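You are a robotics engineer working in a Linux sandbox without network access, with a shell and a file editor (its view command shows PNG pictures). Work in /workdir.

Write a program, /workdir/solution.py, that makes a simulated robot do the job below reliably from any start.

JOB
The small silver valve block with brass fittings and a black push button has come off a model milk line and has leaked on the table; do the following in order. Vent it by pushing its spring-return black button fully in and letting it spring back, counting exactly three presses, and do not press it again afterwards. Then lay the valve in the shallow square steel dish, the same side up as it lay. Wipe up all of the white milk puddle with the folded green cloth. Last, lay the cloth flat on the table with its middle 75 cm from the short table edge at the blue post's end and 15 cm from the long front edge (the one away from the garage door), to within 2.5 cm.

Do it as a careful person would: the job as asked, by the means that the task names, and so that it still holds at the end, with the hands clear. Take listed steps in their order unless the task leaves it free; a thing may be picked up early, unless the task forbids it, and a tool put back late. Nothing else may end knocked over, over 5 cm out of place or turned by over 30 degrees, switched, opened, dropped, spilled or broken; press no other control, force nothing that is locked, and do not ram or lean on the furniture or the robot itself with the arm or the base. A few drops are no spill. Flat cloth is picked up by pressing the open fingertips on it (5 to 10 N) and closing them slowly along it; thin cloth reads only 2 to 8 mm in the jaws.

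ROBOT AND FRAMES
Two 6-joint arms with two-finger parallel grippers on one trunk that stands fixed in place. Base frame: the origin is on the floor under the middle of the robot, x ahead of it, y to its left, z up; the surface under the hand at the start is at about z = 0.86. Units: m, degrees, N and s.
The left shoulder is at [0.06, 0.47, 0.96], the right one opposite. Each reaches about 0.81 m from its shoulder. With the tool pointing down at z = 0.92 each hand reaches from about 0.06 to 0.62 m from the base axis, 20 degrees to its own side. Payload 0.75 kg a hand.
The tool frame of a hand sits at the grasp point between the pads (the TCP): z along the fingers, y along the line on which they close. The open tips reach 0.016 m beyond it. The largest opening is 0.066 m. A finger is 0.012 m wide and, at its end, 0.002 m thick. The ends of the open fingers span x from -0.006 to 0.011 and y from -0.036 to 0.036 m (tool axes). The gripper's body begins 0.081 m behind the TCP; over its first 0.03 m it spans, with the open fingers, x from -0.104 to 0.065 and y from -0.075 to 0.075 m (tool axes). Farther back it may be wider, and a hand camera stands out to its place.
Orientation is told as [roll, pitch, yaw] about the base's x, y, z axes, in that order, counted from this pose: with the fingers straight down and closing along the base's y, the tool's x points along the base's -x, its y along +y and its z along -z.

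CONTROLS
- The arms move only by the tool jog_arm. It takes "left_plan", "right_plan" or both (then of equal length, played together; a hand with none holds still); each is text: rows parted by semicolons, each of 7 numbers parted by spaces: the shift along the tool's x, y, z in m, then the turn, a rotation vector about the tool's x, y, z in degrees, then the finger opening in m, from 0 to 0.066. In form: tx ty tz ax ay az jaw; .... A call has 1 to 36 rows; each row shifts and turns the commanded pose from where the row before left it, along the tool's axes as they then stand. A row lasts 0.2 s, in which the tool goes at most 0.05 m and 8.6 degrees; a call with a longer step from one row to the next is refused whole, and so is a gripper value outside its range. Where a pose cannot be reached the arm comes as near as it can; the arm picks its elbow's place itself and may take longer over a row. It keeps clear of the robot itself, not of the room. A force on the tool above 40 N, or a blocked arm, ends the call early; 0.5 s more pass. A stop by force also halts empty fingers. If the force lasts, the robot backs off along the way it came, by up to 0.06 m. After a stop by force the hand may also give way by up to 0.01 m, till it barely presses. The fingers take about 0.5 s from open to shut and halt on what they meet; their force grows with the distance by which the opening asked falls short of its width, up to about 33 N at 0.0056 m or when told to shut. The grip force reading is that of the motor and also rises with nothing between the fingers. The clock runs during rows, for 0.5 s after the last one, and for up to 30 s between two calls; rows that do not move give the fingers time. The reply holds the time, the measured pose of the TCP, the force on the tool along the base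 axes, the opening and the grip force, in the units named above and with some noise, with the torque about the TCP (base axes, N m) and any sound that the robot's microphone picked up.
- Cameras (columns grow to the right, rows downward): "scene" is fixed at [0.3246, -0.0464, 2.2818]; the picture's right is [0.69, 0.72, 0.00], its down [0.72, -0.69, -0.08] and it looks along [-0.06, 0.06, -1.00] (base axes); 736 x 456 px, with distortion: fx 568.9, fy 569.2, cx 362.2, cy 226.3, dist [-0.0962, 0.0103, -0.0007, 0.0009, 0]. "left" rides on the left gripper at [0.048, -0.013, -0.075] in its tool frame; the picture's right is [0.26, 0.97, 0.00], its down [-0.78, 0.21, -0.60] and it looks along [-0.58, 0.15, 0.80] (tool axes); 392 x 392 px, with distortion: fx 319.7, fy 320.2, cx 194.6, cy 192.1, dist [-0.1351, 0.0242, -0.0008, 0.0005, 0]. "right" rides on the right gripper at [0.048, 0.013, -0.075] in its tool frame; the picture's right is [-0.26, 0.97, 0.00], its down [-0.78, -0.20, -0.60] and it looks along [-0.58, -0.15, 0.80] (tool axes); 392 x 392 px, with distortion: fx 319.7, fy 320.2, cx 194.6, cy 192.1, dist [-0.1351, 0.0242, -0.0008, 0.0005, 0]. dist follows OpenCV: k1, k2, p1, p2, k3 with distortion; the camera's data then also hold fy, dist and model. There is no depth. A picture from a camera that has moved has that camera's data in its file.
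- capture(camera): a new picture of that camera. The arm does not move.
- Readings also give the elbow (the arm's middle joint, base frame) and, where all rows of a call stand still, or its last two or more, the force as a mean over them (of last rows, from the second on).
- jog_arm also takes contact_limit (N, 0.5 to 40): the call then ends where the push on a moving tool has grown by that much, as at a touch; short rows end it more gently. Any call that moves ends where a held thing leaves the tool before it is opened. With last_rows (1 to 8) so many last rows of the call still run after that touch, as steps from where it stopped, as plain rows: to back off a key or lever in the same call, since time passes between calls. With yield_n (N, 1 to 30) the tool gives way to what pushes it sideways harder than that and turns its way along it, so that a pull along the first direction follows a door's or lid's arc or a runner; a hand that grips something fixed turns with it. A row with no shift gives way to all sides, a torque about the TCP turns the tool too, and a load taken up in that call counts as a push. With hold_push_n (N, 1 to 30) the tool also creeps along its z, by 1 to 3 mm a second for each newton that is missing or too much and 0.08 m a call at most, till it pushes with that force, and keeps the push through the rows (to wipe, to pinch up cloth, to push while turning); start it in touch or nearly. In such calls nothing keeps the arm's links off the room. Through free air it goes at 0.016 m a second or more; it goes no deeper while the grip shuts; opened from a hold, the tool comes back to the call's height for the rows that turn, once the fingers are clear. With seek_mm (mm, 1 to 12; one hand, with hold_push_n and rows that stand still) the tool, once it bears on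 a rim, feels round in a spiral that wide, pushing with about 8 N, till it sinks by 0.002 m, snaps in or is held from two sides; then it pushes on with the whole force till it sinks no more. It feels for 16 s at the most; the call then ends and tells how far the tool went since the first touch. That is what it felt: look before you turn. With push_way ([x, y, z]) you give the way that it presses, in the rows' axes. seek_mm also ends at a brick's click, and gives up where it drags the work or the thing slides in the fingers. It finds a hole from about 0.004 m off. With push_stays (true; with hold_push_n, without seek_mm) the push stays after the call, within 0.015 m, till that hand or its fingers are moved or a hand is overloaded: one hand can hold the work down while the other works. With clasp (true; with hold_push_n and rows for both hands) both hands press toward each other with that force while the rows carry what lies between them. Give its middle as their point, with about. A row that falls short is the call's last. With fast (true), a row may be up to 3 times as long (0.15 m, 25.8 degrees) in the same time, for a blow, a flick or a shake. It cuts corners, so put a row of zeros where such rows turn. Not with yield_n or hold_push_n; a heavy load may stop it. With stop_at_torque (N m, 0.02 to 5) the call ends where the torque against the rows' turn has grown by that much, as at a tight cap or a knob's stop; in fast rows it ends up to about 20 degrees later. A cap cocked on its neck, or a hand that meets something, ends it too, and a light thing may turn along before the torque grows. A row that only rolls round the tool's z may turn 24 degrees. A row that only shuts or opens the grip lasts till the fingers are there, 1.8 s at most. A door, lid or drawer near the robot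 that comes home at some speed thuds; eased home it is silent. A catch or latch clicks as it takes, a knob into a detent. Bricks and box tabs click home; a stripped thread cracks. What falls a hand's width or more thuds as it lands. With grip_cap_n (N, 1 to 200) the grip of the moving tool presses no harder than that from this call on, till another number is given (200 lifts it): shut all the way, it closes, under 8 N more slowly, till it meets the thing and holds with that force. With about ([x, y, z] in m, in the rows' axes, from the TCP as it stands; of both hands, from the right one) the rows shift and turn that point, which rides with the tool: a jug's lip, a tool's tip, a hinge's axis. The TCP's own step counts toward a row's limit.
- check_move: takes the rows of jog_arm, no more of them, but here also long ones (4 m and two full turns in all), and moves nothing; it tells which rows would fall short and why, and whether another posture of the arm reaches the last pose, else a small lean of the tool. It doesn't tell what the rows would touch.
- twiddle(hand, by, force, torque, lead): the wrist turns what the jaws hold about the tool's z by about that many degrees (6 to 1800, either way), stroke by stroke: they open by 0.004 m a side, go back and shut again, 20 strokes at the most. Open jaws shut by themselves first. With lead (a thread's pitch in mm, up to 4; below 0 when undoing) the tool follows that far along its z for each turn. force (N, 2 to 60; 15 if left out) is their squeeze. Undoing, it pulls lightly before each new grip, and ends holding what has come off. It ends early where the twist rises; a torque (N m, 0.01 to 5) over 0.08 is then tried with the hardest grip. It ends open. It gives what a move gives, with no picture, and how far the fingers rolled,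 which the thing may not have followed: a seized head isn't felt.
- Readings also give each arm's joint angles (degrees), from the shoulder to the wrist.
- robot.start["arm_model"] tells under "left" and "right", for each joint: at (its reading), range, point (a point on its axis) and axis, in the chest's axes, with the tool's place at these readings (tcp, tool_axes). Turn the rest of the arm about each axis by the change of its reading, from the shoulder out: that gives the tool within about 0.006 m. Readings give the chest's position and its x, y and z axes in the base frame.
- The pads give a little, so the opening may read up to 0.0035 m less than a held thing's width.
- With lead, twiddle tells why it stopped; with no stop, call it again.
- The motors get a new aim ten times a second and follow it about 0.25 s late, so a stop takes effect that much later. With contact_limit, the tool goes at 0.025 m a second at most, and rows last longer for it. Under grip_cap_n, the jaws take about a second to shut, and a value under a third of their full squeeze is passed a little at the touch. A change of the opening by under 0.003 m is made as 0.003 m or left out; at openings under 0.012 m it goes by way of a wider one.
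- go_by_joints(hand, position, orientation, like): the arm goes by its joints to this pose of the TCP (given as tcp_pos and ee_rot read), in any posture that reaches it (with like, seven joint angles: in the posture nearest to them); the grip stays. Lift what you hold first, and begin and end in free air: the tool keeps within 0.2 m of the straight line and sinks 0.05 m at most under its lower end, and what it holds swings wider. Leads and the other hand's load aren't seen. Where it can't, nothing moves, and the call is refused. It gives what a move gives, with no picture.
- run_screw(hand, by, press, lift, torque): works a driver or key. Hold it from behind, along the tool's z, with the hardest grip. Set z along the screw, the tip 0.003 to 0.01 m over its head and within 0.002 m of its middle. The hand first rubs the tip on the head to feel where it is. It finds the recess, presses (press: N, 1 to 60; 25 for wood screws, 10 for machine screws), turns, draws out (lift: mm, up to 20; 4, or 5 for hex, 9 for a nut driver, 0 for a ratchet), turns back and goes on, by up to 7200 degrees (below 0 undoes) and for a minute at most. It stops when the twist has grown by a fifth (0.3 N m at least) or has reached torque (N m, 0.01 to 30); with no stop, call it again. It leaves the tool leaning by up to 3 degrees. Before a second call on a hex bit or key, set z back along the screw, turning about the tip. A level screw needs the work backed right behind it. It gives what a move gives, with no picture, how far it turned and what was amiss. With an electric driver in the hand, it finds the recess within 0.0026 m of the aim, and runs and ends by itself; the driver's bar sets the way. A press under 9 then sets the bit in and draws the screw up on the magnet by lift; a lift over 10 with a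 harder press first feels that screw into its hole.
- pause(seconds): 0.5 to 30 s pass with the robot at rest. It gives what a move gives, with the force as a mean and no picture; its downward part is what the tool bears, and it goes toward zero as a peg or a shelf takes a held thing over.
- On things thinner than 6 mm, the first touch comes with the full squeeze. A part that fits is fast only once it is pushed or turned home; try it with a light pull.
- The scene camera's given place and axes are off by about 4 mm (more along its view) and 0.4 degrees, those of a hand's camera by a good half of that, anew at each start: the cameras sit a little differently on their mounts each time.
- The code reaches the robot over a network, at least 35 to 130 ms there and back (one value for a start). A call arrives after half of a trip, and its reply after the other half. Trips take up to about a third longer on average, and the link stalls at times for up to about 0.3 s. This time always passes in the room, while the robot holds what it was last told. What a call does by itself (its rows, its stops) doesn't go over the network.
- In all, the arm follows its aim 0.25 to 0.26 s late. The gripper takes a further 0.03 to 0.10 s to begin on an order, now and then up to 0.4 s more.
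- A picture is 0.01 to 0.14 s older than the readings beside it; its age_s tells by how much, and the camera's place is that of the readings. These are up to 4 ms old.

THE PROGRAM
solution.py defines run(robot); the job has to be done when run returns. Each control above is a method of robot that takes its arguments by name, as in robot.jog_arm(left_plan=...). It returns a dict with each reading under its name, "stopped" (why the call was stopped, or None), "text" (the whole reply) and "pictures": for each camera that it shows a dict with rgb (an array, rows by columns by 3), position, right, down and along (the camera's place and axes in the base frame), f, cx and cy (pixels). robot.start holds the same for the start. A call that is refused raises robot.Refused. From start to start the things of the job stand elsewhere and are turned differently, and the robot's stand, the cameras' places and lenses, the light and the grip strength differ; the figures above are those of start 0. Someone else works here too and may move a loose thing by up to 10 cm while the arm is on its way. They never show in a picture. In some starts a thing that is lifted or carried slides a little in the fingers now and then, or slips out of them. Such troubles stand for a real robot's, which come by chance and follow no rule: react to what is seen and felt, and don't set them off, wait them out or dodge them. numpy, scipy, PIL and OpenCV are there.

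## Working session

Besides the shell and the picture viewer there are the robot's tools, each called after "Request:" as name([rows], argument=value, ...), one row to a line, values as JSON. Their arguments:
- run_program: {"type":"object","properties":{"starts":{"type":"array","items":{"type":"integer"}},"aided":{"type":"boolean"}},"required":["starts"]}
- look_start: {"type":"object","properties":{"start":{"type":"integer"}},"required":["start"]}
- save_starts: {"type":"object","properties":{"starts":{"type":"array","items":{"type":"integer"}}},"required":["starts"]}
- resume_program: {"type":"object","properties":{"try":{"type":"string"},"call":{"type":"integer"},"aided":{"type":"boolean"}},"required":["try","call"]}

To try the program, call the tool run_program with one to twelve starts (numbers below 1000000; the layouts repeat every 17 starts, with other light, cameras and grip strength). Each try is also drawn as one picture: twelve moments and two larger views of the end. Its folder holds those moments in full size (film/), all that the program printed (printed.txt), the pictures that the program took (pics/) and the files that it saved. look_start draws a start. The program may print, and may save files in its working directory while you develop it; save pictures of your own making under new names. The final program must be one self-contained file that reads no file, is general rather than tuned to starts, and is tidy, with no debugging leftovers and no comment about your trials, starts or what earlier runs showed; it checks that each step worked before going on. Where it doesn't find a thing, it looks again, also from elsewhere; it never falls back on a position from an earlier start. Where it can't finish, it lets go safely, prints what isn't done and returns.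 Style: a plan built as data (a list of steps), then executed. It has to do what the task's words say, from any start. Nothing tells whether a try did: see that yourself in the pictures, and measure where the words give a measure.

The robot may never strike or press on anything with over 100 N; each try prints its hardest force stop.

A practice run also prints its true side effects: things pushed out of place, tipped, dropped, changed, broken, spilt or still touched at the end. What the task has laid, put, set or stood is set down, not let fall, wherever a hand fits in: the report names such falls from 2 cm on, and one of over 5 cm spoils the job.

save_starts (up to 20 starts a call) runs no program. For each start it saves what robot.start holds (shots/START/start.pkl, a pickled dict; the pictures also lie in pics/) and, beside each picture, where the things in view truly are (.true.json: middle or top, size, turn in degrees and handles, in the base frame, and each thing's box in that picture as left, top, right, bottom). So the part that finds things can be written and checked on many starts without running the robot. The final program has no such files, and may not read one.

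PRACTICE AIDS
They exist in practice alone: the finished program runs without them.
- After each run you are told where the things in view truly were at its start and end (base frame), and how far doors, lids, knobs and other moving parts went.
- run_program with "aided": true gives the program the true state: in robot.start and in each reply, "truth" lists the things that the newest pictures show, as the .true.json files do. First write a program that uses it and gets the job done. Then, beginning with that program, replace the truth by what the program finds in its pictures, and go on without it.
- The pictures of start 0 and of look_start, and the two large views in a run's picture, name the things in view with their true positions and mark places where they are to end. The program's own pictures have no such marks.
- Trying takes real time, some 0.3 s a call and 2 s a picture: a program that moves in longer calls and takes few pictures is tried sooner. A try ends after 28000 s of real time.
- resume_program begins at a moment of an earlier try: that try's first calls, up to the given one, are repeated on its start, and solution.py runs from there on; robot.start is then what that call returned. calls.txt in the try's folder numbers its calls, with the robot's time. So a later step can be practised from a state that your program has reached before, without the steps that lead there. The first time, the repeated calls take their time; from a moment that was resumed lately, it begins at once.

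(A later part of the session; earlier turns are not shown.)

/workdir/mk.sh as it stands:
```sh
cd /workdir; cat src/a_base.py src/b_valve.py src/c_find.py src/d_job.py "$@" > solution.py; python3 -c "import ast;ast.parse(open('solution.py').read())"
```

Request:
run_program(starts=[162,167,168,169,170,171,172,173,174,175,176,177])

```text
start 162: the program ran to its end; ended at 281 s after 170 calls; force stops 0; side effects: none; picture: runs/062_start162/film.png
truly, at the start (base frame, m): black valve button middle [0.306, -0.004, 0.876], slid to -0.0 (shut 0.0, open 0.004); push-button air valve middle [0.271, 0.004, 0.874], turned 85.0 degrees; weigh dish top [0.412, 0.341, 0.864], turned 73.0 degrees; folded cleaning cloth middle [0.322, -0.22, 0.87], turned 50.0 degrees; table front strip top [0.325, -0.17, 0.86], turned -90.0 degrees; square weighing dish middle [0.412, 0.341, 0.866], turned 73.0 degrees; steel spur gear middle [0.525, -0.305, 0.874], turned -90.0 degrees; set-screw shaft collar middle [0.5, -0.38, 0.867], turned -90.0 degrees; bearing inner ring middle [0.621, 0.263, 0.892], turned to 0.0 degrees (shut 0.0, open 360.0); black pillow block bearing middle [0.623, 0.263, 0.893], turned -90.0 degrees; scrubbing brush middle [0.615, -0.315, 0.877], turned -8.0 degrees; dark v-belt sheave middle [0.604, 0.402, 0.872], turned -90.0 degrees; push-type grease gun middle [0.622, -0.405, 0.879], turned 2.0 degrees; tin with rust-guard oil middle [0.515, -0.495, 0.882], turned -90.0 degrees; polished stepped shaft middle [0.672, 0.377, 0.873], turned -90.0 degrees
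truly, at the end (base frame, m): black valve button middle [0.438, 0.304, 0.88], slid to -0.0 (shut 0.0, open 0.004); push-button air valve middle [0.427, 0.338, 0.878], turned 26.0 degrees; weigh dish top [0.412, 0.341, 0.864], turned 73.0 degrees; folded cleaning cloth middle [0.348, -0.137, 0.87], turned 44.0 degrees; table front strip top [0.325, -0.17, 0.86], turned -90.0 degrees
truly, parts that move: black valve button slides from 0 (shut) to 4 (open) mm: -0 at the start, -0 to 4 on the way, -0 at the end; bearing inner ring turns from 0 (shut) to 360 (open) degrees: 0 at the start, 0 to 0 on the way, 0 at the end; long puller jaw turns from -4 (shut) to 45 (open) degrees: -0 at the start, -0 to -0 on the way, -0 at the end; short puller jaw turns from -4 (shut) to 45 (open) degrees: -0 at the start, -0 to -0 on the way, -0 at the end; puller forcing screw turns from 0 (shut) to 6912 (open) degrees: 1440 at the start, 1440 to 1440 on the way, 1440 at the end
Done: look over the table.
t 45.1 left width 0.0660 -> 0.0481 grip 27.5 tcp [0.284 0.013 0.887] None ['heard: click']
t 69.6 left width 0.0660 -> 0.0483 grip 28.2 tcp [0.279 0.012 0.886] None ['heard: click']
t 85.8 left width 0.0660 -> 0.0501 grip 31.2 tcp [0.274 0.012 0.883] None ['heard: click']
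Done: press the button three times.
t 114.3 left width 0.0499 -> 0.0301 grip 30.8 tcp [ 0.226 -0.016  0.886] None []
Done: lay the valve in the dish.
Done: wipe up the milk.
Done: lay the cloth in its place.
Done: leave the button alone but for the three presses.
clicks in all 3

start 167: the program ran to its end; ended at 336 s after 198 calls; force stops 0; side effects: none; picture: runs/062_start167/film.png
truly, at the start (base frame, m): black valve button middle [0.262, 0.052, 0.876], slid to -0.0 (shut 0.0, open 0.004); push-button air valve middle [0.234, 0.074, 0.874], turned 60.0 degrees; weigh dish top [0.25, 0.221, 0.864], turned 0.0 degrees; folded cleaning cloth middle [0.325, -0.217, 0.87], turned 162.0 degrees; table front strip top [0.325, -0.17, 0.86], turned -90.0 degrees; square weighing dish middle [0.25, 0.221, 0.866], turned 0.0 degrees; bearing inner ring middle [0.621, 0.263, 0.892], turned to 0.0 degrees (shut 0.0, open 360.0); black pillow block bearing middle [0.623, 0.263, 0.893], turned -90.0 degrees; steel spur gear middle [0.525, -0.305, 0.874], turned -90.0 degrees; set-screw shaft collar middle [0.5, -0.38, 0.867], turned -90.0 degrees; dark v-belt sheave middle [0.605, 0.402, 0.872], turned -90.0 degrees
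truly, at the end (base frame, m): black valve button middle [0.282, 0.194, 0.88], slid to -0.0 (shut 0.0, open 0.004); push-button air valve middle [0.261, 0.223, 0.878], turned 44.0 degrees; weigh dish top [0.25, 0.221, 0.864], turned 0.0 degrees; folded cleaning cloth middle [0.342, -0.118, 0.87], turned 169.0 degrees; table front strip top [0.325, -0.17, 0.86], turned -90.0 degrees
truly, parts that move: black valve button slides from 0 (shut) to 4 (open) mm: -0 at the start, -0 to 4 on the way, -0 at the end; bearing inner ring turns from 0 (shut) to 360 (open) degrees: 0 at the start, 0 to 0 on the way, 0 at the end; grease gun nozzle slides from 0 (shut) to 14 (open) mm: -0 at the start, -0 to -0 on the way, -0 at the end
Done: look over the table.
t 76.4 left width 0.0500 -> 0.0303 grip 23.7 tcp [ 0.275 -0.027  0.886] None []
t 79.3 left width 0.0303 -> 0.0000 grip 18.6 tcp [ 0.274 -0.025  0.899] stopped in row 6 (left hand): the held thing left the tool; the commanded pose is now the measured one []
t 105.0 left width 0.0660 -> 0.0503 grip 24.1 tcp [0.314 0.009 0.882] None ['heard: click']
t 123.8 left width 0.0660 -> 0.0496 grip 24.3 tcp [0.311 0.011 0.882] None ['heard: click']
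t 142.3 left width 0.0656 -> 0.0503 grip 24.1 tcp [0.306 0.011 0.88 ] None ['heard: click']
Done: press the button three times.
t 172.0 left width 0.0500 -> 0.0303 grip 23.3 tcp [ 0.254 -0.007  0.884] None []
Done: lay the valve in the dish.
Done: wipe up the milk.
Done: lay the cloth in its place.
Done: leave the button alone but for the three presses.
clicks in all 3

start 168: the program ran to its end; ended at 367 s after 239 calls; force stops 0; side effects: none; picture: runs/062_start168/film.png
truly, at the start (base frame, m): black valve button middle [0.388, 0.064, 0.876], slid to -0.0 (shut 0.0, open 0.004); push-button air valve middle [0.424, 0.058, 0.874], turned -92.0 degrees; weigh dish top [0.272, 0.247, 0.864], turned 4.0 degrees; folded cleaning cloth middle [0.317, -0.254, 0.87], turned 80.0 degrees; table front strip top [0.325, -0.22, 0.86], turned -90.0 degrees; square weighing dish middle [0.272, 0.247, 0.866], turned 4.0 degrees; steel spur gear middle [0.525, -0.355, 0.874], turned -90.0 degrees; set-screw shaft collar middle [0.5, -0.43, 0.867], turned -90.0 degrees; bearing inner ring middle [0.621, 0.213, 0.892], turned to 0.0 degrees (shut 0.0, open 360.0); black pillow block bearing middle [0.623, 0.213, 0.893], turned -90.0 degrees; scrubbing brush middle [0.615, -0.365, 0.877], turned -8.0 degrees; dark v-belt sheave middle [0.604, 0.352, 0.872], turned -90.0 degrees; push-type grease gun middle [0.622, -0.455, 0.879], turned 2.0 degrees; tin with rust-guard oil middle [0.515, -0.545, 0.882], turned -90.0 degrees; polished stepped shaft middle [0.672, 0.327, 0.873], turned -90.0 degrees
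truly, at the end (base frame, m): black valve button middle [0.244, 0.269, 0.88], slid to -0.0 (shut 0.0, open 0.004); push-button air valve middle [0.267, 0.241, 0.878], turned -132.0 degrees; weigh dish top [0.272, 0.247, 0.864], turned 4.0 degrees; folded cleaning cloth middle [0.346, -0.173, 0.87], turned 89.0 degrees; table front strip top [0.325, -0.22, 0.86], turned -90.0 degrees
truly, parts that move: black valve button slides from 0 (shut) to 4 (open) mm: -0 at the start, -0 to 4 on the way, -0 at the end; bearing inner ring turns from 0 (shut) to 360 (open) degrees: 0 at the start, 0 to 0 on the way, 0 at the end; short puller jaw turns from -4 (shut) to 45 (open) degrees: -0 at the start, -0 to -0 on the way, -0 at the end; long puller jaw turns from -4 (shut) to 45 (open) degrees: -0 at the start, -0 to -0 on the way, -0 at the end; grease gun nozzle slides from 0 (shut) to 14 (open) mm: -0 at the start, -0 to -0 on the way, -0 at the end
Done: look over the table.
t 61.3 left width 0.0659 -> 0.0491 grip 28.0 tcp [0.406 0.043 0.888] None ['heard: click']
t 96.7 left width 0.0659 -> 0.0505 grip 28.1 tcp [0.41  0.043 0.887] None ['heard: click']
t 125.3 left width 0.0321 -> 0.0100 grip 26.5 tcp [0.427 0.024 0.887] None []
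t 172.2 left width 0.0656 -> 0.0489 grip 28.2 tcp [0.348 0.069 0.888] None ['heard: click']
Done: press the button three times.
t 204.5 left width 0.0500 -> 0.0300 grip 26.9 tcp [0.391 0.095 0.886] None []
Done: lay the valve in the dish.
Done: wipe up the milk.
Done: lay the cloth in its place.
Done: leave the button alone but for the three presses.
clicks in all 3

start 169: the program ran to its end; ended at 264 s after 156 calls; force stops 0; side effects: none; picture: runs/062_start169/film.png
truly, at the start (base frame, m): black valve button middle [0.431, 0.052, 0.876], slid to -0.0 (shut 0.0, open 0.004); push-button air valve middle [0.402, 0.072, 0.874], turned 64.0 degrees; weigh dish top [0.323, 0.228, 0.864], turned 29.0 degrees; folded cleaning cloth middle [0.402, -0.273, 0.87], turned 177.0 degrees; table front strip top [0.375, -0.22, 0.86], turned -90.0 degrees; square weighing dish middle [0.323, 0.228, 0.866], turned 29.0 degrees; bearing inner ring middle [0.671, 0.213, 0.892], turned to 0.0 degrees (shut 0.0, open 360.0); black pillow block bearing middle [0.673, 0.213, 0.893], turned -90.0 degrees; dark v-belt sheave middle [0.654, 0.352, 0.872], turned -90.0 degrees; steel spur gear middle [0.575, -0.355, 0.874], turned -90.0 degrees
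truly, at the end (base frame, m): black valve button middle [0.357, 0.224, 0.88], slid to -0.0 (shut 0.0, open 0.004); push-button air valve middle [0.324, 0.238, 0.878], turned 75.0 degrees; weigh dish top [0.315, 0.234, 0.864], turned 29.0 degrees; folded cleaning cloth middle [0.389, -0.182, 0.87], turned -179.0 degrees; table front strip top [0.375, -0.22, 0.86], turned -90.0 degrees
truly, parts that move: black valve button slides from 0 (shut) to 4 (open) mm: -0 at the start, -0 to 4 on the way, -0 at the end; bearing inner ring turns from 0 (shut) to 360 (open) degrees: 0 at the start, 0 to 0 on the way, 0 at the end; long puller jaw turns from -4 (shut) to 45 (open) degrees: -0 at the start, -0 to -0 on the way, -0 at the end; short puller jaw turns from -4 (shut) to 45 (open) degrees: -0 at the start, -0 to -0 on the way, -0 at the end; grease gun nozzle slides from 0 (shut) to 14 (open) mm: -0 at the start, -0 to -0 on the way, -0 at the end
Done: look over the table.
t 39.3 left width 0.0660 -> 0.0502 grip 32.5 tcp [0.421 0.078 0.879] None ['heard: click']
t 62.8 left width 0.0660 -> 0.0473 grip 26.7 tcp [0.416 0.076 0.881] None ['heard: click']
t 80.0 left width 0.0660 -> 0.0492 grip 33.4 tcp [0.412 0.077 0.88 ] None ['heard: click']
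Done: press the button three times.
t 104.4 left width 0.0499 -> 0.0300 grip 31.9 tcp [0.359 0.07  0.88 ] None []
Done: lay the valve in the dish.
Done: wipe up the milk.
Done: lay the cloth in its place.
Done: leave the button alone but for the three presses.
clicks in all 3

start 170: the program ran to its end; ended at 295 s after 186 calls; force stops 0; side effects: none; picture: runs/062_start170/film.png
truly, at the start (base frame, m): black valve button middle [0.335, 0.151, 0.876], slid to -0.0 (shut 0.0, open 0.004); push-button air valve middle [0.299, 0.153, 0.874], turned 96.0 degrees; weigh dish top [0.375, 0.425, 0.864], turned -12.0 degrees; folded cleaning cloth middle [0.31, -0.215, 0.87], turned -33.0 degrees; table front strip top [0.325, -0.12, 0.86], turned -90.0 degrees; square weighing dish middle [0.375, 0.425, 0.866], turned -12.0 degrees; steel spur gear middle [0.525, -0.255, 0.874], turned -90.0 degrees; bearing inner ring middle [0.621, 0.313, 0.892], turned to 0.0 degrees (shut 0.0, open 360.0); black pillow block bearing middle [0.623, 0.313, 0.893], turned -90.0 degrees; set-screw shaft collar middle [0.5, -0.33, 0.867], turned -90.0 degrees; dark v-belt sheave middle [0.605, 0.452, 0.872], turned -90.0 degrees; scrubbing brush middle [0.615, -0.265, 0.877], turned -8.0 degrees; polished stepped shaft middle [0.672, 0.427, 0.873], turned -90.0 degrees; push-type grease gun middle [0.621, -0.355, 0.879], turned 2.0 degrees; split coupling cover middle [0.61, 0.576, 0.892], turned -90.0 degrees; tin with rust-guard oil middle [0.515, -0.445, 0.882], turned -90.0 degrees
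truly, at the end (base frame, m): black valve button middle [0.407, 0.445, 0.88], slid to -0.0 (shut 0.0, open 0.004); push-button air valve middle [0.375, 0.43, 0.878], turned 123.0 degrees; weigh dish top [0.366, 0.423, 0.864], turned -13.0 degrees; folded cleaning cloth middle [0.344, -0.08, 0.87], turned -1.0 degrees; table front strip top [0.325, -0.12, 0.86], turned -90.0 degrees
truly, parts that move: black valve button slides from 0 (shut) to 4 (open) mm: -0 at the start, -0 to 4 on the way, -0 at the end; bearing inner ring turns from 0 (shut) to 360 (open) degrees: 0 at the start, 0 to 0 on the way, 0 at the end; grease gun nozzle slides from 0 (shut) to 14 (open) mm: -0 at the start, -0 to -0 on the way, -0 at the end
Done: look over the table.
t 50.2 left width 0.0660 -> 0.0496 grip 21.7 tcp [0.316 0.17  0.882] None ['heard: click']
t 70.0 left width 0.0657 -> 0.0488 grip 21.7 tcp [0.312 0.17  0.879] None ['heard: click']
t 99.4 left width 0.0657 -> 0.0486 grip 21.4 tcp [0.31  0.168 0.882] None ['heard: click']
Done: press the button three times.
t 125.3 left width 0.0496 -> 0.0301 grip 21.6 tcp [0.269 0.135 0.88 ] None []
Done: lay the valve in the dish.
Done: wipe up the milk.
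Done: lay the cloth in its place.
Done: leave the button alone but for the three presses.
clicks in all 3

start 171: the program ran to its end; ended at 265 s after 162 calls; force stops 0; side effects: none; picture: runs/062_start171/film.png
truly, at the start (base frame, m): black valve button middle [0.325, 0.094, 0.876], slid to -0.0 (shut 0.0, open 0.004); push-button air valve middle [0.291, 0.106, 0.874], turned 79.0 degrees; weigh dish top [0.245, 0.276, 0.864], turned 5.0 degrees; folded cleaning cloth middle [0.317, -0.261, 0.87], turned -78.0 degrees; table front strip top [0.325, -0.17, 0.86], turned -90.0 degrees; square weighing dish middle [0.245, 0.276, 0.866], turned 5.0 degrees; steel spur gear middle [0.525, -0.305, 0.874], turned -90.0 degrees; set-screw shaft collar middle [0.5, -0.38, 0.867], turned -90.0 degrees; scrubbing brush middle [0.615, -0.315, 0.877], turned -8.0 degrees; push-type grease gun middle [0.622, -0.405, 0.879], turned 2.0 degrees; tin with rust-guard oil middle [0.515, -0.495, 0.882], turned -90.0 degrees; bearing inner ring middle [0.621, 0.263, 0.892], turned to 0.0 degrees (shut 0.0, open 360.0); black pillow block bearing middle [0.623, 0.263, 0.893], turned -90.0 degrees
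truly, at the end (base frame, m): black valve button middle [0.278, 0.254, 0.88], slid to -0.0 (shut 0.0, open 0.004); push-button air valve middle [0.254, 0.28, 0.878], turned 51.0 degrees; weigh dish top [0.245, 0.276, 0.864], turned 5.0 degrees; folded cleaning cloth middle [0.343, -0.122, 0.87], turned -89.0 degrees; table front strip top [0.325, -0.17, 0.86], turned -90.0 degrees
truly, parts that move: black valve button slides from 0 (shut) to 4 (open) mm: -0 at the start, -0 to 4 on the way, -0 at the end; bearing inner ring turns from 0 (shut) to 360 (open) degrees: 0 at the start, 0 to 0 on the way, 0 at the end; grease gun nozzle slides from 0 (shut) to 14 (open) mm: -0 at the start, -0 to -0 on the way, -0 at the end
Done: look over the table.
t 40.0 left width 0.0660 -> 0.0474 grip 17.9 tcp [0.308 0.118 0.883] None ['heard: click']
t 61.9 left width 0.0660 -> 0.0480 grip 19.9 tcp [0.304 0.118 0.882] None ['heard: click']
t 84.3 left width 0.0660 -> 0.0477 grip 19.8 tcp [0.295 0.117 0.881] None ['heard: click']
Done: press the button three times.
t 108.0 left width 0.0499 -> 0.0301 grip 22.1 tcp [0.243 0.105 0.884] None []
Done: lay the valve in the dish.
Done: wipe up the milk.
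Done: lay the cloth in its place.
Done: leave the button alone but for the three presses.
clicks in all 3

start 172: the program ran to its end; ended at 282 s after 177 calls; force stops 0; side effects: none; picture: runs/062_start172/film.png
truly, at the start (base frame, m): black valve button middle [0.356, 0.156, 0.876], slid to -0.0 (shut 0.0, open 0.004); push-button air valve middle [0.386, 0.138, 0.874], turned -114.0 degrees; weigh dish top [0.349, 0.378, 0.864], turned 97.0 degrees; folded cleaning cloth middle [0.272, -0.272, 0.87], turned -49.0 degrees; table front strip top [0.325, -0.17, 0.86], turned -90.0 degrees; square weighing dish middle [0.349, 0.378, 0.866], turned 97.0 degrees; bearing inner ring middle [0.621, 0.263, 0.892], turned to 0.0 degrees (shut 0.0, open 360.0); black pillow block bearing middle [0.623, 0.263, 0.893], turned -90.0 degrees; steel spur gear middle [0.525, -0.305, 0.874], turned -90.0 degrees; dark v-belt sheave middle [0.605, 0.402, 0.872], turned -90.0 degrees; set-screw shaft collar middle [0.5, -0.38, 0.867], turned -90.0 degrees
truly, at the end (base frame, m): black valve button middle [0.313, 0.409, 0.88], slid to -0.0 (shut 0.0, open 0.004); push-button air valve middle [0.338, 0.384, 0.878], turned -127.0 degrees; weigh dish top [0.344, 0.38, 0.864], turned 99.0 degrees; folded cleaning cloth middle [0.344, -0.123, 0.87], turned -85.0 degrees; table front strip top [0.325, -0.17, 0.86], turned -90.0 degrees
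truly, parts that move: black valve button slides from 0 (shut) to 4 (open) mm: -0 at the start, -0 to 4 on the way, -0 at the end; bearing inner ring turns from 0 (shut) to 360 (open) degrees: 0 at the start, 0 to 0 on the way, 0 at the end; short puller jaw turns from -4 (shut) to 45 (open) degrees: -0 at the start, -0 to -0 on the way, -0 at the end; long puller jaw turns from -4 (shut) to 45 (open) degrees: -0 at the start, -0 to -0 on the way, -0 at the end; puller forcing screw turns from 0 (shut) to 6912 (open) degrees: 1440 at the start, 1440 to 1440 on the way, 1440 at the end; grease gun nozzle slides from 0 (shut) to 14 (open) mm: -0 at the start, -0 to -0 on the way, -0 at the end
Done: look over the table.
t 47.1 left width 0.0660 -> 0.0499 grip 30.4 tcp [0.369 0.128 0.884] None ['heard: click']
t 67.8 left width 0.0658 -> 0.0502 grip 30.4 tcp [0.372 0.128 0.883] None ['heard: click']
t 93.7 left width 0.0660 -> 0.0494 grip 30.0 tcp [0.373 0.128 0.882] None ['heard: click']
Done: press the button three times.
t 118.2 left width 0.0499 -> 0.0302 grip 29.9 tcp [0.424 0.141 0.878] None []
Done: lay the valve in the dish.
Done: wipe up the milk.
Done: lay the cloth in its place.
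Done: leave the button alone but for the three presses.
clicks in all 3

start 173: the program ran to its end; ended at 327 s after 200 calls; force stops 0; side effects: none; picture: runs/062_start173/film.png
truly, at the start (base frame, m): black valve button middle [0.235, 0.04, 0.876], slid to -0.0 (shut 0.0, open 0.004); push-button air valve middle [0.249, 0.073, 0.874], turned -15.0 degrees; weigh dish top [0.4, 0.301, 0.864], turned -176.0 degrees; folded cleaning cloth middle [0.342, -0.203, 0.87], turned -125.0 degrees; table front strip top [0.325, -0.17, 0.86], turned -90.0 degrees; square weighing dish middle [0.4, 0.301, 0.866], turned -176.0 degrees; steel spur gear middle [0.525, -0.305, 0.874], turned -90.0 degrees; bearing inner ring middle [0.621, 0.263, 0.892], turned to 0.0 degrees (shut 0.0, open 360.0); set-screw shaft collar middle [0.5, -0.38, 0.867], turned -90.0 degrees; black pillow block bearing middle [0.623, 0.263, 0.893], turned -90.0 degrees; scrubbing brush middle [0.615, -0.315, 0.877], turned -8.0 degrees; dark v-belt sheave middle [0.605, 0.402, 0.872], turned -90.0 degrees; push-type grease gun middle [0.621, -0.405, 0.879], turned 2.0 degrees; tin with rust-guard oil middle [0.515, -0.495, 0.882], turned -90.0 degrees; polished stepped shaft middle [0.672, 0.377, 0.873], turned -90.0 degrees
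truly, at the end (base frame, m): black valve button middle [0.374, 0.27, 0.88], slid to -0.0 (shut 0.0, open 0.004); push-button air valve middle [0.402, 0.292, 0.878], turned -44.0 degrees; weigh dish top [0.4, 0.301, 0.864], turned -176.0 degrees; folded cleaning cloth middle [0.342, -0.13, 0.87], turned -151.0 degrees; table front strip top [0.325, -0.17, 0.86], turned -90.0 degrees
truly, parts that move: black valve button slides from 0 (shut) to 4 (open) mm: -0 at the start, -0 to 4 on the way, -0 at the end; bearing inner ring turns from 0 (shut) to 360 (open) degrees: 0 at the start, 0 to 0 on the way, 0 at the end; long puller jaw turns from -4 (shut) to 45 (open) degrees: -0 at the start, -0 to -0 on the way, -0 at the end; short puller jaw turns from -4 (shut) to 45 (open) degrees: -0 at the start, -0 to -0 on the way, -0 at the end; puller forcing screw turns from 0 (shut) to 6912 (open) degrees: 1440 at the start, 1440 to 1440 on the way, 1440 at the end; grease gun nozzle slides from 0 (shut) to 14 (open) mm: -0 at the start, -0 to -0 on the way, -0 at the end
Done: look over the table.
t 56.7 left width 0.0659 -> 0.0486 grip 31.5 tcp [0.26  0.051 0.886] None ['heard: click']
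t 80.0 left width 0.0655 -> 0.0496 grip 33.4 tcp [0.259 0.055 0.884] None ['heard: click']
t 113.0 left width 0.0655 -> 0.0488 grip 30.1 tcp [0.26  0.059 0.886] None ['heard: click']
Done: press the button three times.
t 138.1 left width 0.0498 -> 0.0300 grip 32.3 tcp [0.239 0.108 0.883] None []
Done: lay the valve in the dish.
Done: wipe up the milk.
Done: lay the cloth in its place.
Done: leave the button alone but for the three presses.
clicks in all 3

start 174: the program ran to its end; ended at 314 s after 198 calls; force stops 0; side effects: none; picture: runs/062_start174/film.png
truly, at the start (base frame, m): black valve button middle [0.288, 0.068, 0.876], slid to -0.0 (shut 0.0, open 0.004); push-button air valve middle [0.305, 0.1, 0.874], turned -20.0 degrees; weigh dish top [0.321, 0.321, 0.864], turned 174.0 degrees; folded cleaning cloth middle [0.321, -0.264, 0.87], turned 110.0 degrees; table front strip top [0.325, -0.22, 0.86], turned -90.0 degrees; square weighing dish middle [0.321, 0.321, 0.866], turned 174.0 degrees; steel spur gear middle [0.525, -0.355, 0.874], turned -90.0 degrees; bearing inner ring middle [0.621, 0.213, 0.892], turned to 0.0 degrees (shut 0.0, open 360.0); black pillow block bearing middle [0.623, 0.213, 0.893], turned -90.0 degrees; set-screw shaft collar middle [0.5, -0.43, 0.867], turned -90.0 degrees; dark v-belt sheave middle [0.604, 0.352, 0.872], turned -90.0 degrees; scrubbing brush middle [0.615, -0.365, 0.877], turned -8.0 degrees; polished stepped shaft middle [0.672, 0.327, 0.873], turned -90.0 degrees; push-type grease gun middle [0.622, -0.455, 0.879], turned 2.0 degrees
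truly, at the end (base frame, m): black valve button middle [0.29, 0.296, 0.88], slid to -0.0 (shut 0.0, open 0.004); push-button air valve middle [0.322, 0.313, 0.878], turned -54.0 degrees; weigh dish top [0.321, 0.321, 0.864], turned 174.0 degrees; folded cleaning cloth middle [0.337, -0.178, 0.87], turned 90.0 degrees; table front strip top [0.325, -0.22, 0.86], turned -90.0 degrees
truly, parts that move: black valve button slides from 0 (shut) to 4 (open) mm: -0 at the start, -0 to 4 on the way, -0 at the end; bearing inner ring turns from 0 (shut) to 360 (open) degrees: 0 at the start, 0 to 0 on the way, 0 at the end; long puller jaw turns from -4 (shut) to 45 (open) degrees: -0 at the start, -0 to -0 on the way, -0 at the end; short puller jaw turns from -4 (shut) to 45 (open) degrees: -0 at the start, -0 to -0 on the way, -0 at the end
Done: look over the table.
t 55.4 left width 0.0660 -> 0.0500 grip 27.4 tcp [0.312 0.074 0.885] None ['heard: click']
t 79.7 left width 0.0660 -> 0.0485 grip 25.6 tcp [0.314 0.077 0.883] None ['heard: click']
t 110.1 left width 0.0660 -> 0.0478 grip 24.1 tcp [0.316 0.079 0.884] None ['heard: click']
Done: press the button three times.
t 132.9 left width 0.0498 -> 0.0300 grip 27.2 tcp [0.294 0.136 0.881] None []
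Done: lay the valve in the dish.
Done: wipe up the milk.
Done: lay the cloth in its place.
Done: leave the button alone but for the three presses.
clicks in all 3

start 175: the program ran to its end; ended at 286 s after 182 calls; force stops 0; side effects: none; picture: runs/062_start175/film.png
truly, at the start (base frame, m): black valve button middle [0.43, 0.096, 0.876], slid to -0.0 (shut 0.0, open 0.004); push-button air valve middle [0.404, 0.121, 0.874], turned 54.0 degrees; weigh dish top [0.277, 0.357, 0.864], turned -87.0 degrees; folded cleaning cloth middle [0.289, -0.296, 0.87], turned 76.0 degrees; table front strip top [0.325, -0.17, 0.86], turned -90.0 degrees; square weighing dish middle [0.277, 0.357, 0.866], turned -87.0 degrees; steel spur gear middle [0.525, -0.305, 0.874], turned -90.0 degrees; set-screw shaft collar middle [0.5, -0.38, 0.867], turned -90.0 degrees; scrubbing brush middle [0.615, -0.315, 0.877], turned -8.0 degrees; bearing inner ring middle [0.621, 0.263, 0.892], turned to 0.0 degrees (shut 0.0, open 360.0); black pillow block bearing middle [0.623, 0.263, 0.893], turned -90.0 degrees; push-type grease gun middle [0.622, -0.405, 0.879], turned 2.0 degrees; dark v-belt sheave middle [0.604, 0.402, 0.872], turned -90.0 degrees; tin with rust-guard oil middle [0.515, -0.495, 0.882], turned -90.0 degrees
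truly, at the end (base frame, m): black valve button middle [0.298, 0.337, 0.88], slid to -0.0 (shut 0.0, open 0.004); push-button air valve middle [0.276, 0.365, 0.878], turned 47.0 degrees; weigh dish top [0.27, 0.363, 0.864], turned -88.0 degrees; folded cleaning cloth middle [0.338, -0.133, 0.87], turned 90.0 degrees; table front strip top [0.325, -0.17, 0.86], turned -90.0 degrees
truly, parts that move: black valve button slides from 0 (shut) to 4 (open) mm: -0 at the start, -0 to 4 on the way, -0 at the end; bearing inner ring turns from 0 (shut) to 360 (open) degrees: 0 at the start, 0 to 0 on the way, 0 at the end; short puller jaw turns from -4 (shut) to 45 (open) degrees: -0 at the start, -0 to -0 on the way, -0 at the end; long puller jaw turns from -4 (shut) to 45 (open) degrees: -0 at the start, -0 to -0 on the way, -0 at the end; grease gun nozzle slides from 0 (shut) to 14 (open) mm: -0 at the start, -0 to -0 on the way, -0 at the end
Done: look over the table.
t 49.5 left width 0.0659 -> 0.0491 grip 32.8 tcp [0.423 0.128 0.882] None ['heard: click']
t 77.1 left width 0.0659 -> 0.0488 grip 32.2 tcp [0.417 0.129 0.886] None ['heard: click']
t 96.4 left width 0.0655 -> 0.0488 grip 33.6 tcp [0.414 0.13  0.884] None ['heard: click']
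Done: press the button three times.
t 123.9 left width 0.0499 -> 0.0300 grip 32.5 tcp [0.36  0.128 0.882] None []
Done: lay the valve in the dish.
Done: wipe up the milk.
Done: lay the cloth in its place.
Done: leave the button alone but for the three presses.
clicks in all 3

start 176: the program ran to its end; ended at 320 s after 192 calls; force stops 0; side effects: none; picture: runs/062_start176/film.png
truly, at the start (base frame, m): black valve button middle [0.44, 0.1, 0.876], slid to -0.0 (shut 0.0, open 0.004); push-button air valve middle [0.434, 0.065, 0.874], turned 178.0 degrees; weigh dish top [0.347, 0.23, 0.864], turned -72.0 degrees; folded cleaning cloth middle [0.349, -0.326, 0.87], turned -77.0 degrees; table front strip top [0.375, -0.22, 0.86], turned -90.0 degrees; square weighing dish middle [0.347, 0.23, 0.866], turned -72.0 degrees; steel spur gear middle [0.575, -0.355, 0.874], turned -90.0 degrees
truly, at the end (base frame, m): black valve button middle [0.311, 0.244, 0.88], slid to -0.0 (shut 0.0, open 0.004); push-button air valve middle [0.34, 0.224, 0.878], turned -117.0 degrees; weigh dish top [0.347, 0.23, 0.864], turned -72.0 degrees; folded cleaning cloth middle [0.389, -0.19, 0.87], turned -91.0 degrees; table front strip top [0.375, -0.22, 0.86], turned -90.0 degrees
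truly, parts that move: black valve button slides from 0 (shut) to 4 (open) mm: -0 at the start, -0 to 4 on the way, -0 at the end; bearing inner ring turns from 0 (shut) to 360 (open) degrees: 0 at the start, 0 to 0 on the way, 0 at the end; grease gun nozzle slides from 0 (shut) to 14 (open) mm: -0 at the start, -0 to -0 on the way, -0 at the end
Done: look over the table.
t 54.5 left width 0.0659 -> 0.0486 grip 32.2 tcp [0.42  0.081 0.883] None ['heard: click']
t 75.3 left width 0.0656 -> 0.0499 grip 32.9 tcp [0.422 0.078 0.88 ] None ['heard: click']
t 101.0 left width 0.0659 -> 0.0496 grip 33.0 tcp [0.423 0.075 0.883] None ['heard: click']
Done: press the button three times.
t 127.1 left width 0.0496 -> 0.0301 grip 32.6 tcp [0.455 0.034 0.881] None []
Done: lay the valve in the dish.
Done: wipe up the milk.
Done: lay the cloth in its place.
Done: leave the button alone but for the three presses.
clicks in all 3

start 177: the program ran to its end; ended at 274 s after 166 calls; force stops 0; side effects: none; picture: runs/062_start177/film.png
truly, at the start (base frame, m): black valve button middle [0.267, -0.009, 0.876], slid to -0.0 (shut 0.0, open 0.004); push-button air valve middle [0.259, 0.026, 0.874], turned 20.0 degrees; folded cleaning cloth middle [0.348, -0.308, 0.87], turned -167.0 degrees; table front strip top [0.325, -0.22, 0.86], turned -90.0 degrees; square weighing dish middle [0.366, 0.203, 0.866], turned -46.0 degrees; steel spur gear middle [0.525, -0.355, 0.874], turned -90.0 degrees; set-screw shaft collar middle [0.5, -0.43, 0.867], turned -90.0 degrees; scrubbing brush middle [0.615, -0.365, 0.877], turned -8.0 degrees; push-type grease gun middle [0.621, -0.455, 0.879], turned 2.0 degrees; tin with rust-guard oil middle [0.515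, -0.545, 0.882], turned -90.0 degrees; bearing inner ring middle [0.621, 0.213, 0.892], turned to 0.0 degrees (shut 0.0, open 360.0); black pillow block bearing middle [0.623, 0.213, 0.893], turned -90.0 degrees; stainless tank lid middle [0.75, -0.082, 0.891], turned -90.0 degrees
truly, at the end (base frame, m): black valve button middle [0.358, 0.161, 0.88], slid to -0.0 (shut 0.0, open 0.004); push-button air valve middle [0.364, 0.196, 0.878], turned -3.0 degrees; weigh dish top [0.364, 0.209, 0.864], turned -47.0 degrees; folded cleaning cloth middle [0.345, -0.18, 0.87], turned 178.0 degrees; table front strip top [0.325, -0.22, 0.86], turned -90.0 degrees
truly, parts that move: black valve button slides from 0 (shut) to 4 (open) mm: -0 at the start, -0 to 4 on the way, -0 at the end; bearing inner ring turns from 0 (shut) to 360 (open) degrees: 0 at the start, 0 to 0 on the way, 0 at the end; long puller jaw turns from -4 (shut) to 45 (open) degrees: -0 at the start, -0 to -0 on the way, -0 at the end; short puller jaw turns from -4 (shut) to 45 (open) degrees: -0 at the start, -0 to -0 on the way, -0 at the end; grease gun nozzle slides from 0 (shut) to 14 (open) mm: -0 at the start, -0 to -0 on the way, -0 at the end
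Done: look over the table.
t 50.9 left width 0.0660 -> 0.0498 grip 32.8 tcp [0.281 0.023 0.883] None ['heard: click']
t 68.5 left width 0.0657 -> 0.0492 grip 33.1 tcp [0.279 0.027 0.882] None ['heard: click']
t 86.3 left width 0.0660 -> 0.0495 grip 32.6 tcp [0.276 0.033 0.881] None ['heard: click']
Done: press the button three times.
t 113.8 left width 0.0501 -> 0.0300 grip 31.8 tcp [0.229 0.064 0.881] None []
Done: lay the valve in the dish.
Done: wipe up the milk.
Done: lay the cloth in its place.
Done: leave the button alone but for the three presses.
clicks in all 3
```

```bash
cd /workdir && sh mk.sh && cp solution.py dev/solution_v6.py && md5sum solution.py && diff dev/solution_v4.py solution.py; awk 'length>120' solution.py; grep -n "print(\|open(" solution.py
```

```text
a6dbe1d4399ef479e403fed8c2fbc49d  solution.py
389c389
< def spot_valve(view, grid):
---
> def spot_valve(view, grid, weights):
393c393
<     maps = np.pad(blur(maps, 0.002 / grid.step), ((pad, pad), (pad, pad), (0, 0)))
---
>     maps = np.pad(blur(maps * weights[..., None], 0.002 / grid.step), ((pad, pad), (pad, pad), (0, 0)))
691a692,696
>     def valve_in(self, view, grid=WORK_AREA):
>         """The valve, or None; what shows under the table or behind its clear strip counts only half."""
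>         inside = self.from_edges(np.dstack([grid.x, grid.y]))
>         return spot_valve(view, grid, np.where((inside.min(2) > 0) & (inside[..., 0] < STRIP_DEPTH + 0.05), 1, 0.5))
> 
715c720
<         self.valve = self.find("valve", lambda view: spot_valve(view, WORK_AREA), scene)
---
>         self.valve = self.find("valve", self.valve_in, scene)
725c730
<             guess = spot_valve(view, Grid.around(self.valve.middle, 0.18, 0.002))
---
>             guess = self.valve_in(view, Grid.around(self.valve.middle, 0.18, 0.002))
740c745
<             self.valve = self.find("valve", lambda picture: spot_valve(picture, WORK_AREA))
---
>             self.valve = self.find("valve", self.valve_in)
894c899
<             self.valve = self.find("valve", lambda picture: spot_valve(picture, WORK_AREA))
---
>             self.valve = self.find("valve", self.valve_in)
920,921c925,926
<     def bear_on_cloth(self, farthest):
<         """Presses the open fingertips on the cloth's middle; gives the tool's axes that square the cloth up."""
---
>     def bear_on_cloth(self, farthest, square_up):
>         """Presses the open fingertips on the cloth's middle; gives the tool's axes to slide it with."""
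927c932
<             axes = spin(wrap(self.cloth.yaw - bearing(self.front.outward), 90)) @ squared
---
>             axes = spin(wrap(self.cloth.yaw - bearing(self.front.outward), 90) if square_up else 0) @ squared
937,938c942,943
<     def slide_cloth(self, path):
<         """Slides the cloth, square to the table, through places given from its edges; gives a new overview."""
---
>     def slide_cloth(self, path, square_up=True):
>         """Slides the cloth through places given from the table's edges; gives a new overview."""
941c946,947
<         axes = self.bear_on_cloth(max(places + [self.cloth.middle], key=lambda place: apart(place, arm.shoulder)))
---
>         farthest = max(places + [self.cloth.middle], key=lambda place: apart(place, arm.shoulder))
>         axes = self.bear_on_cloth(farthest, square_up)
979c985
<             self.slide_cloth([CLOTH_GOAL + extra])
---
>             self.slide_cloth([CLOTH_GOAL + extra], square_up=False)
986a993,999
>     # ------------------------------------------------------------ the end
> 
>     def check_clicks(self):
>         clicks = self.left.clicks + self.right.clicks
>         if clicks != PRESSES:
>             raise Trouble(f"{clicks} clicks were heard in all")
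> 
1001a1015
>     ("leave the button alone but for the three presses", Job.check_clicks),
1006:                print(f"A hand could not be withdrawn: {refusal}")
1025:            print(f"Stopped: {trouble}. Not done: {'; '.join(name for name, _ in PLAN[number:])}.")
1028:        print(f"Done: {name}.")
```

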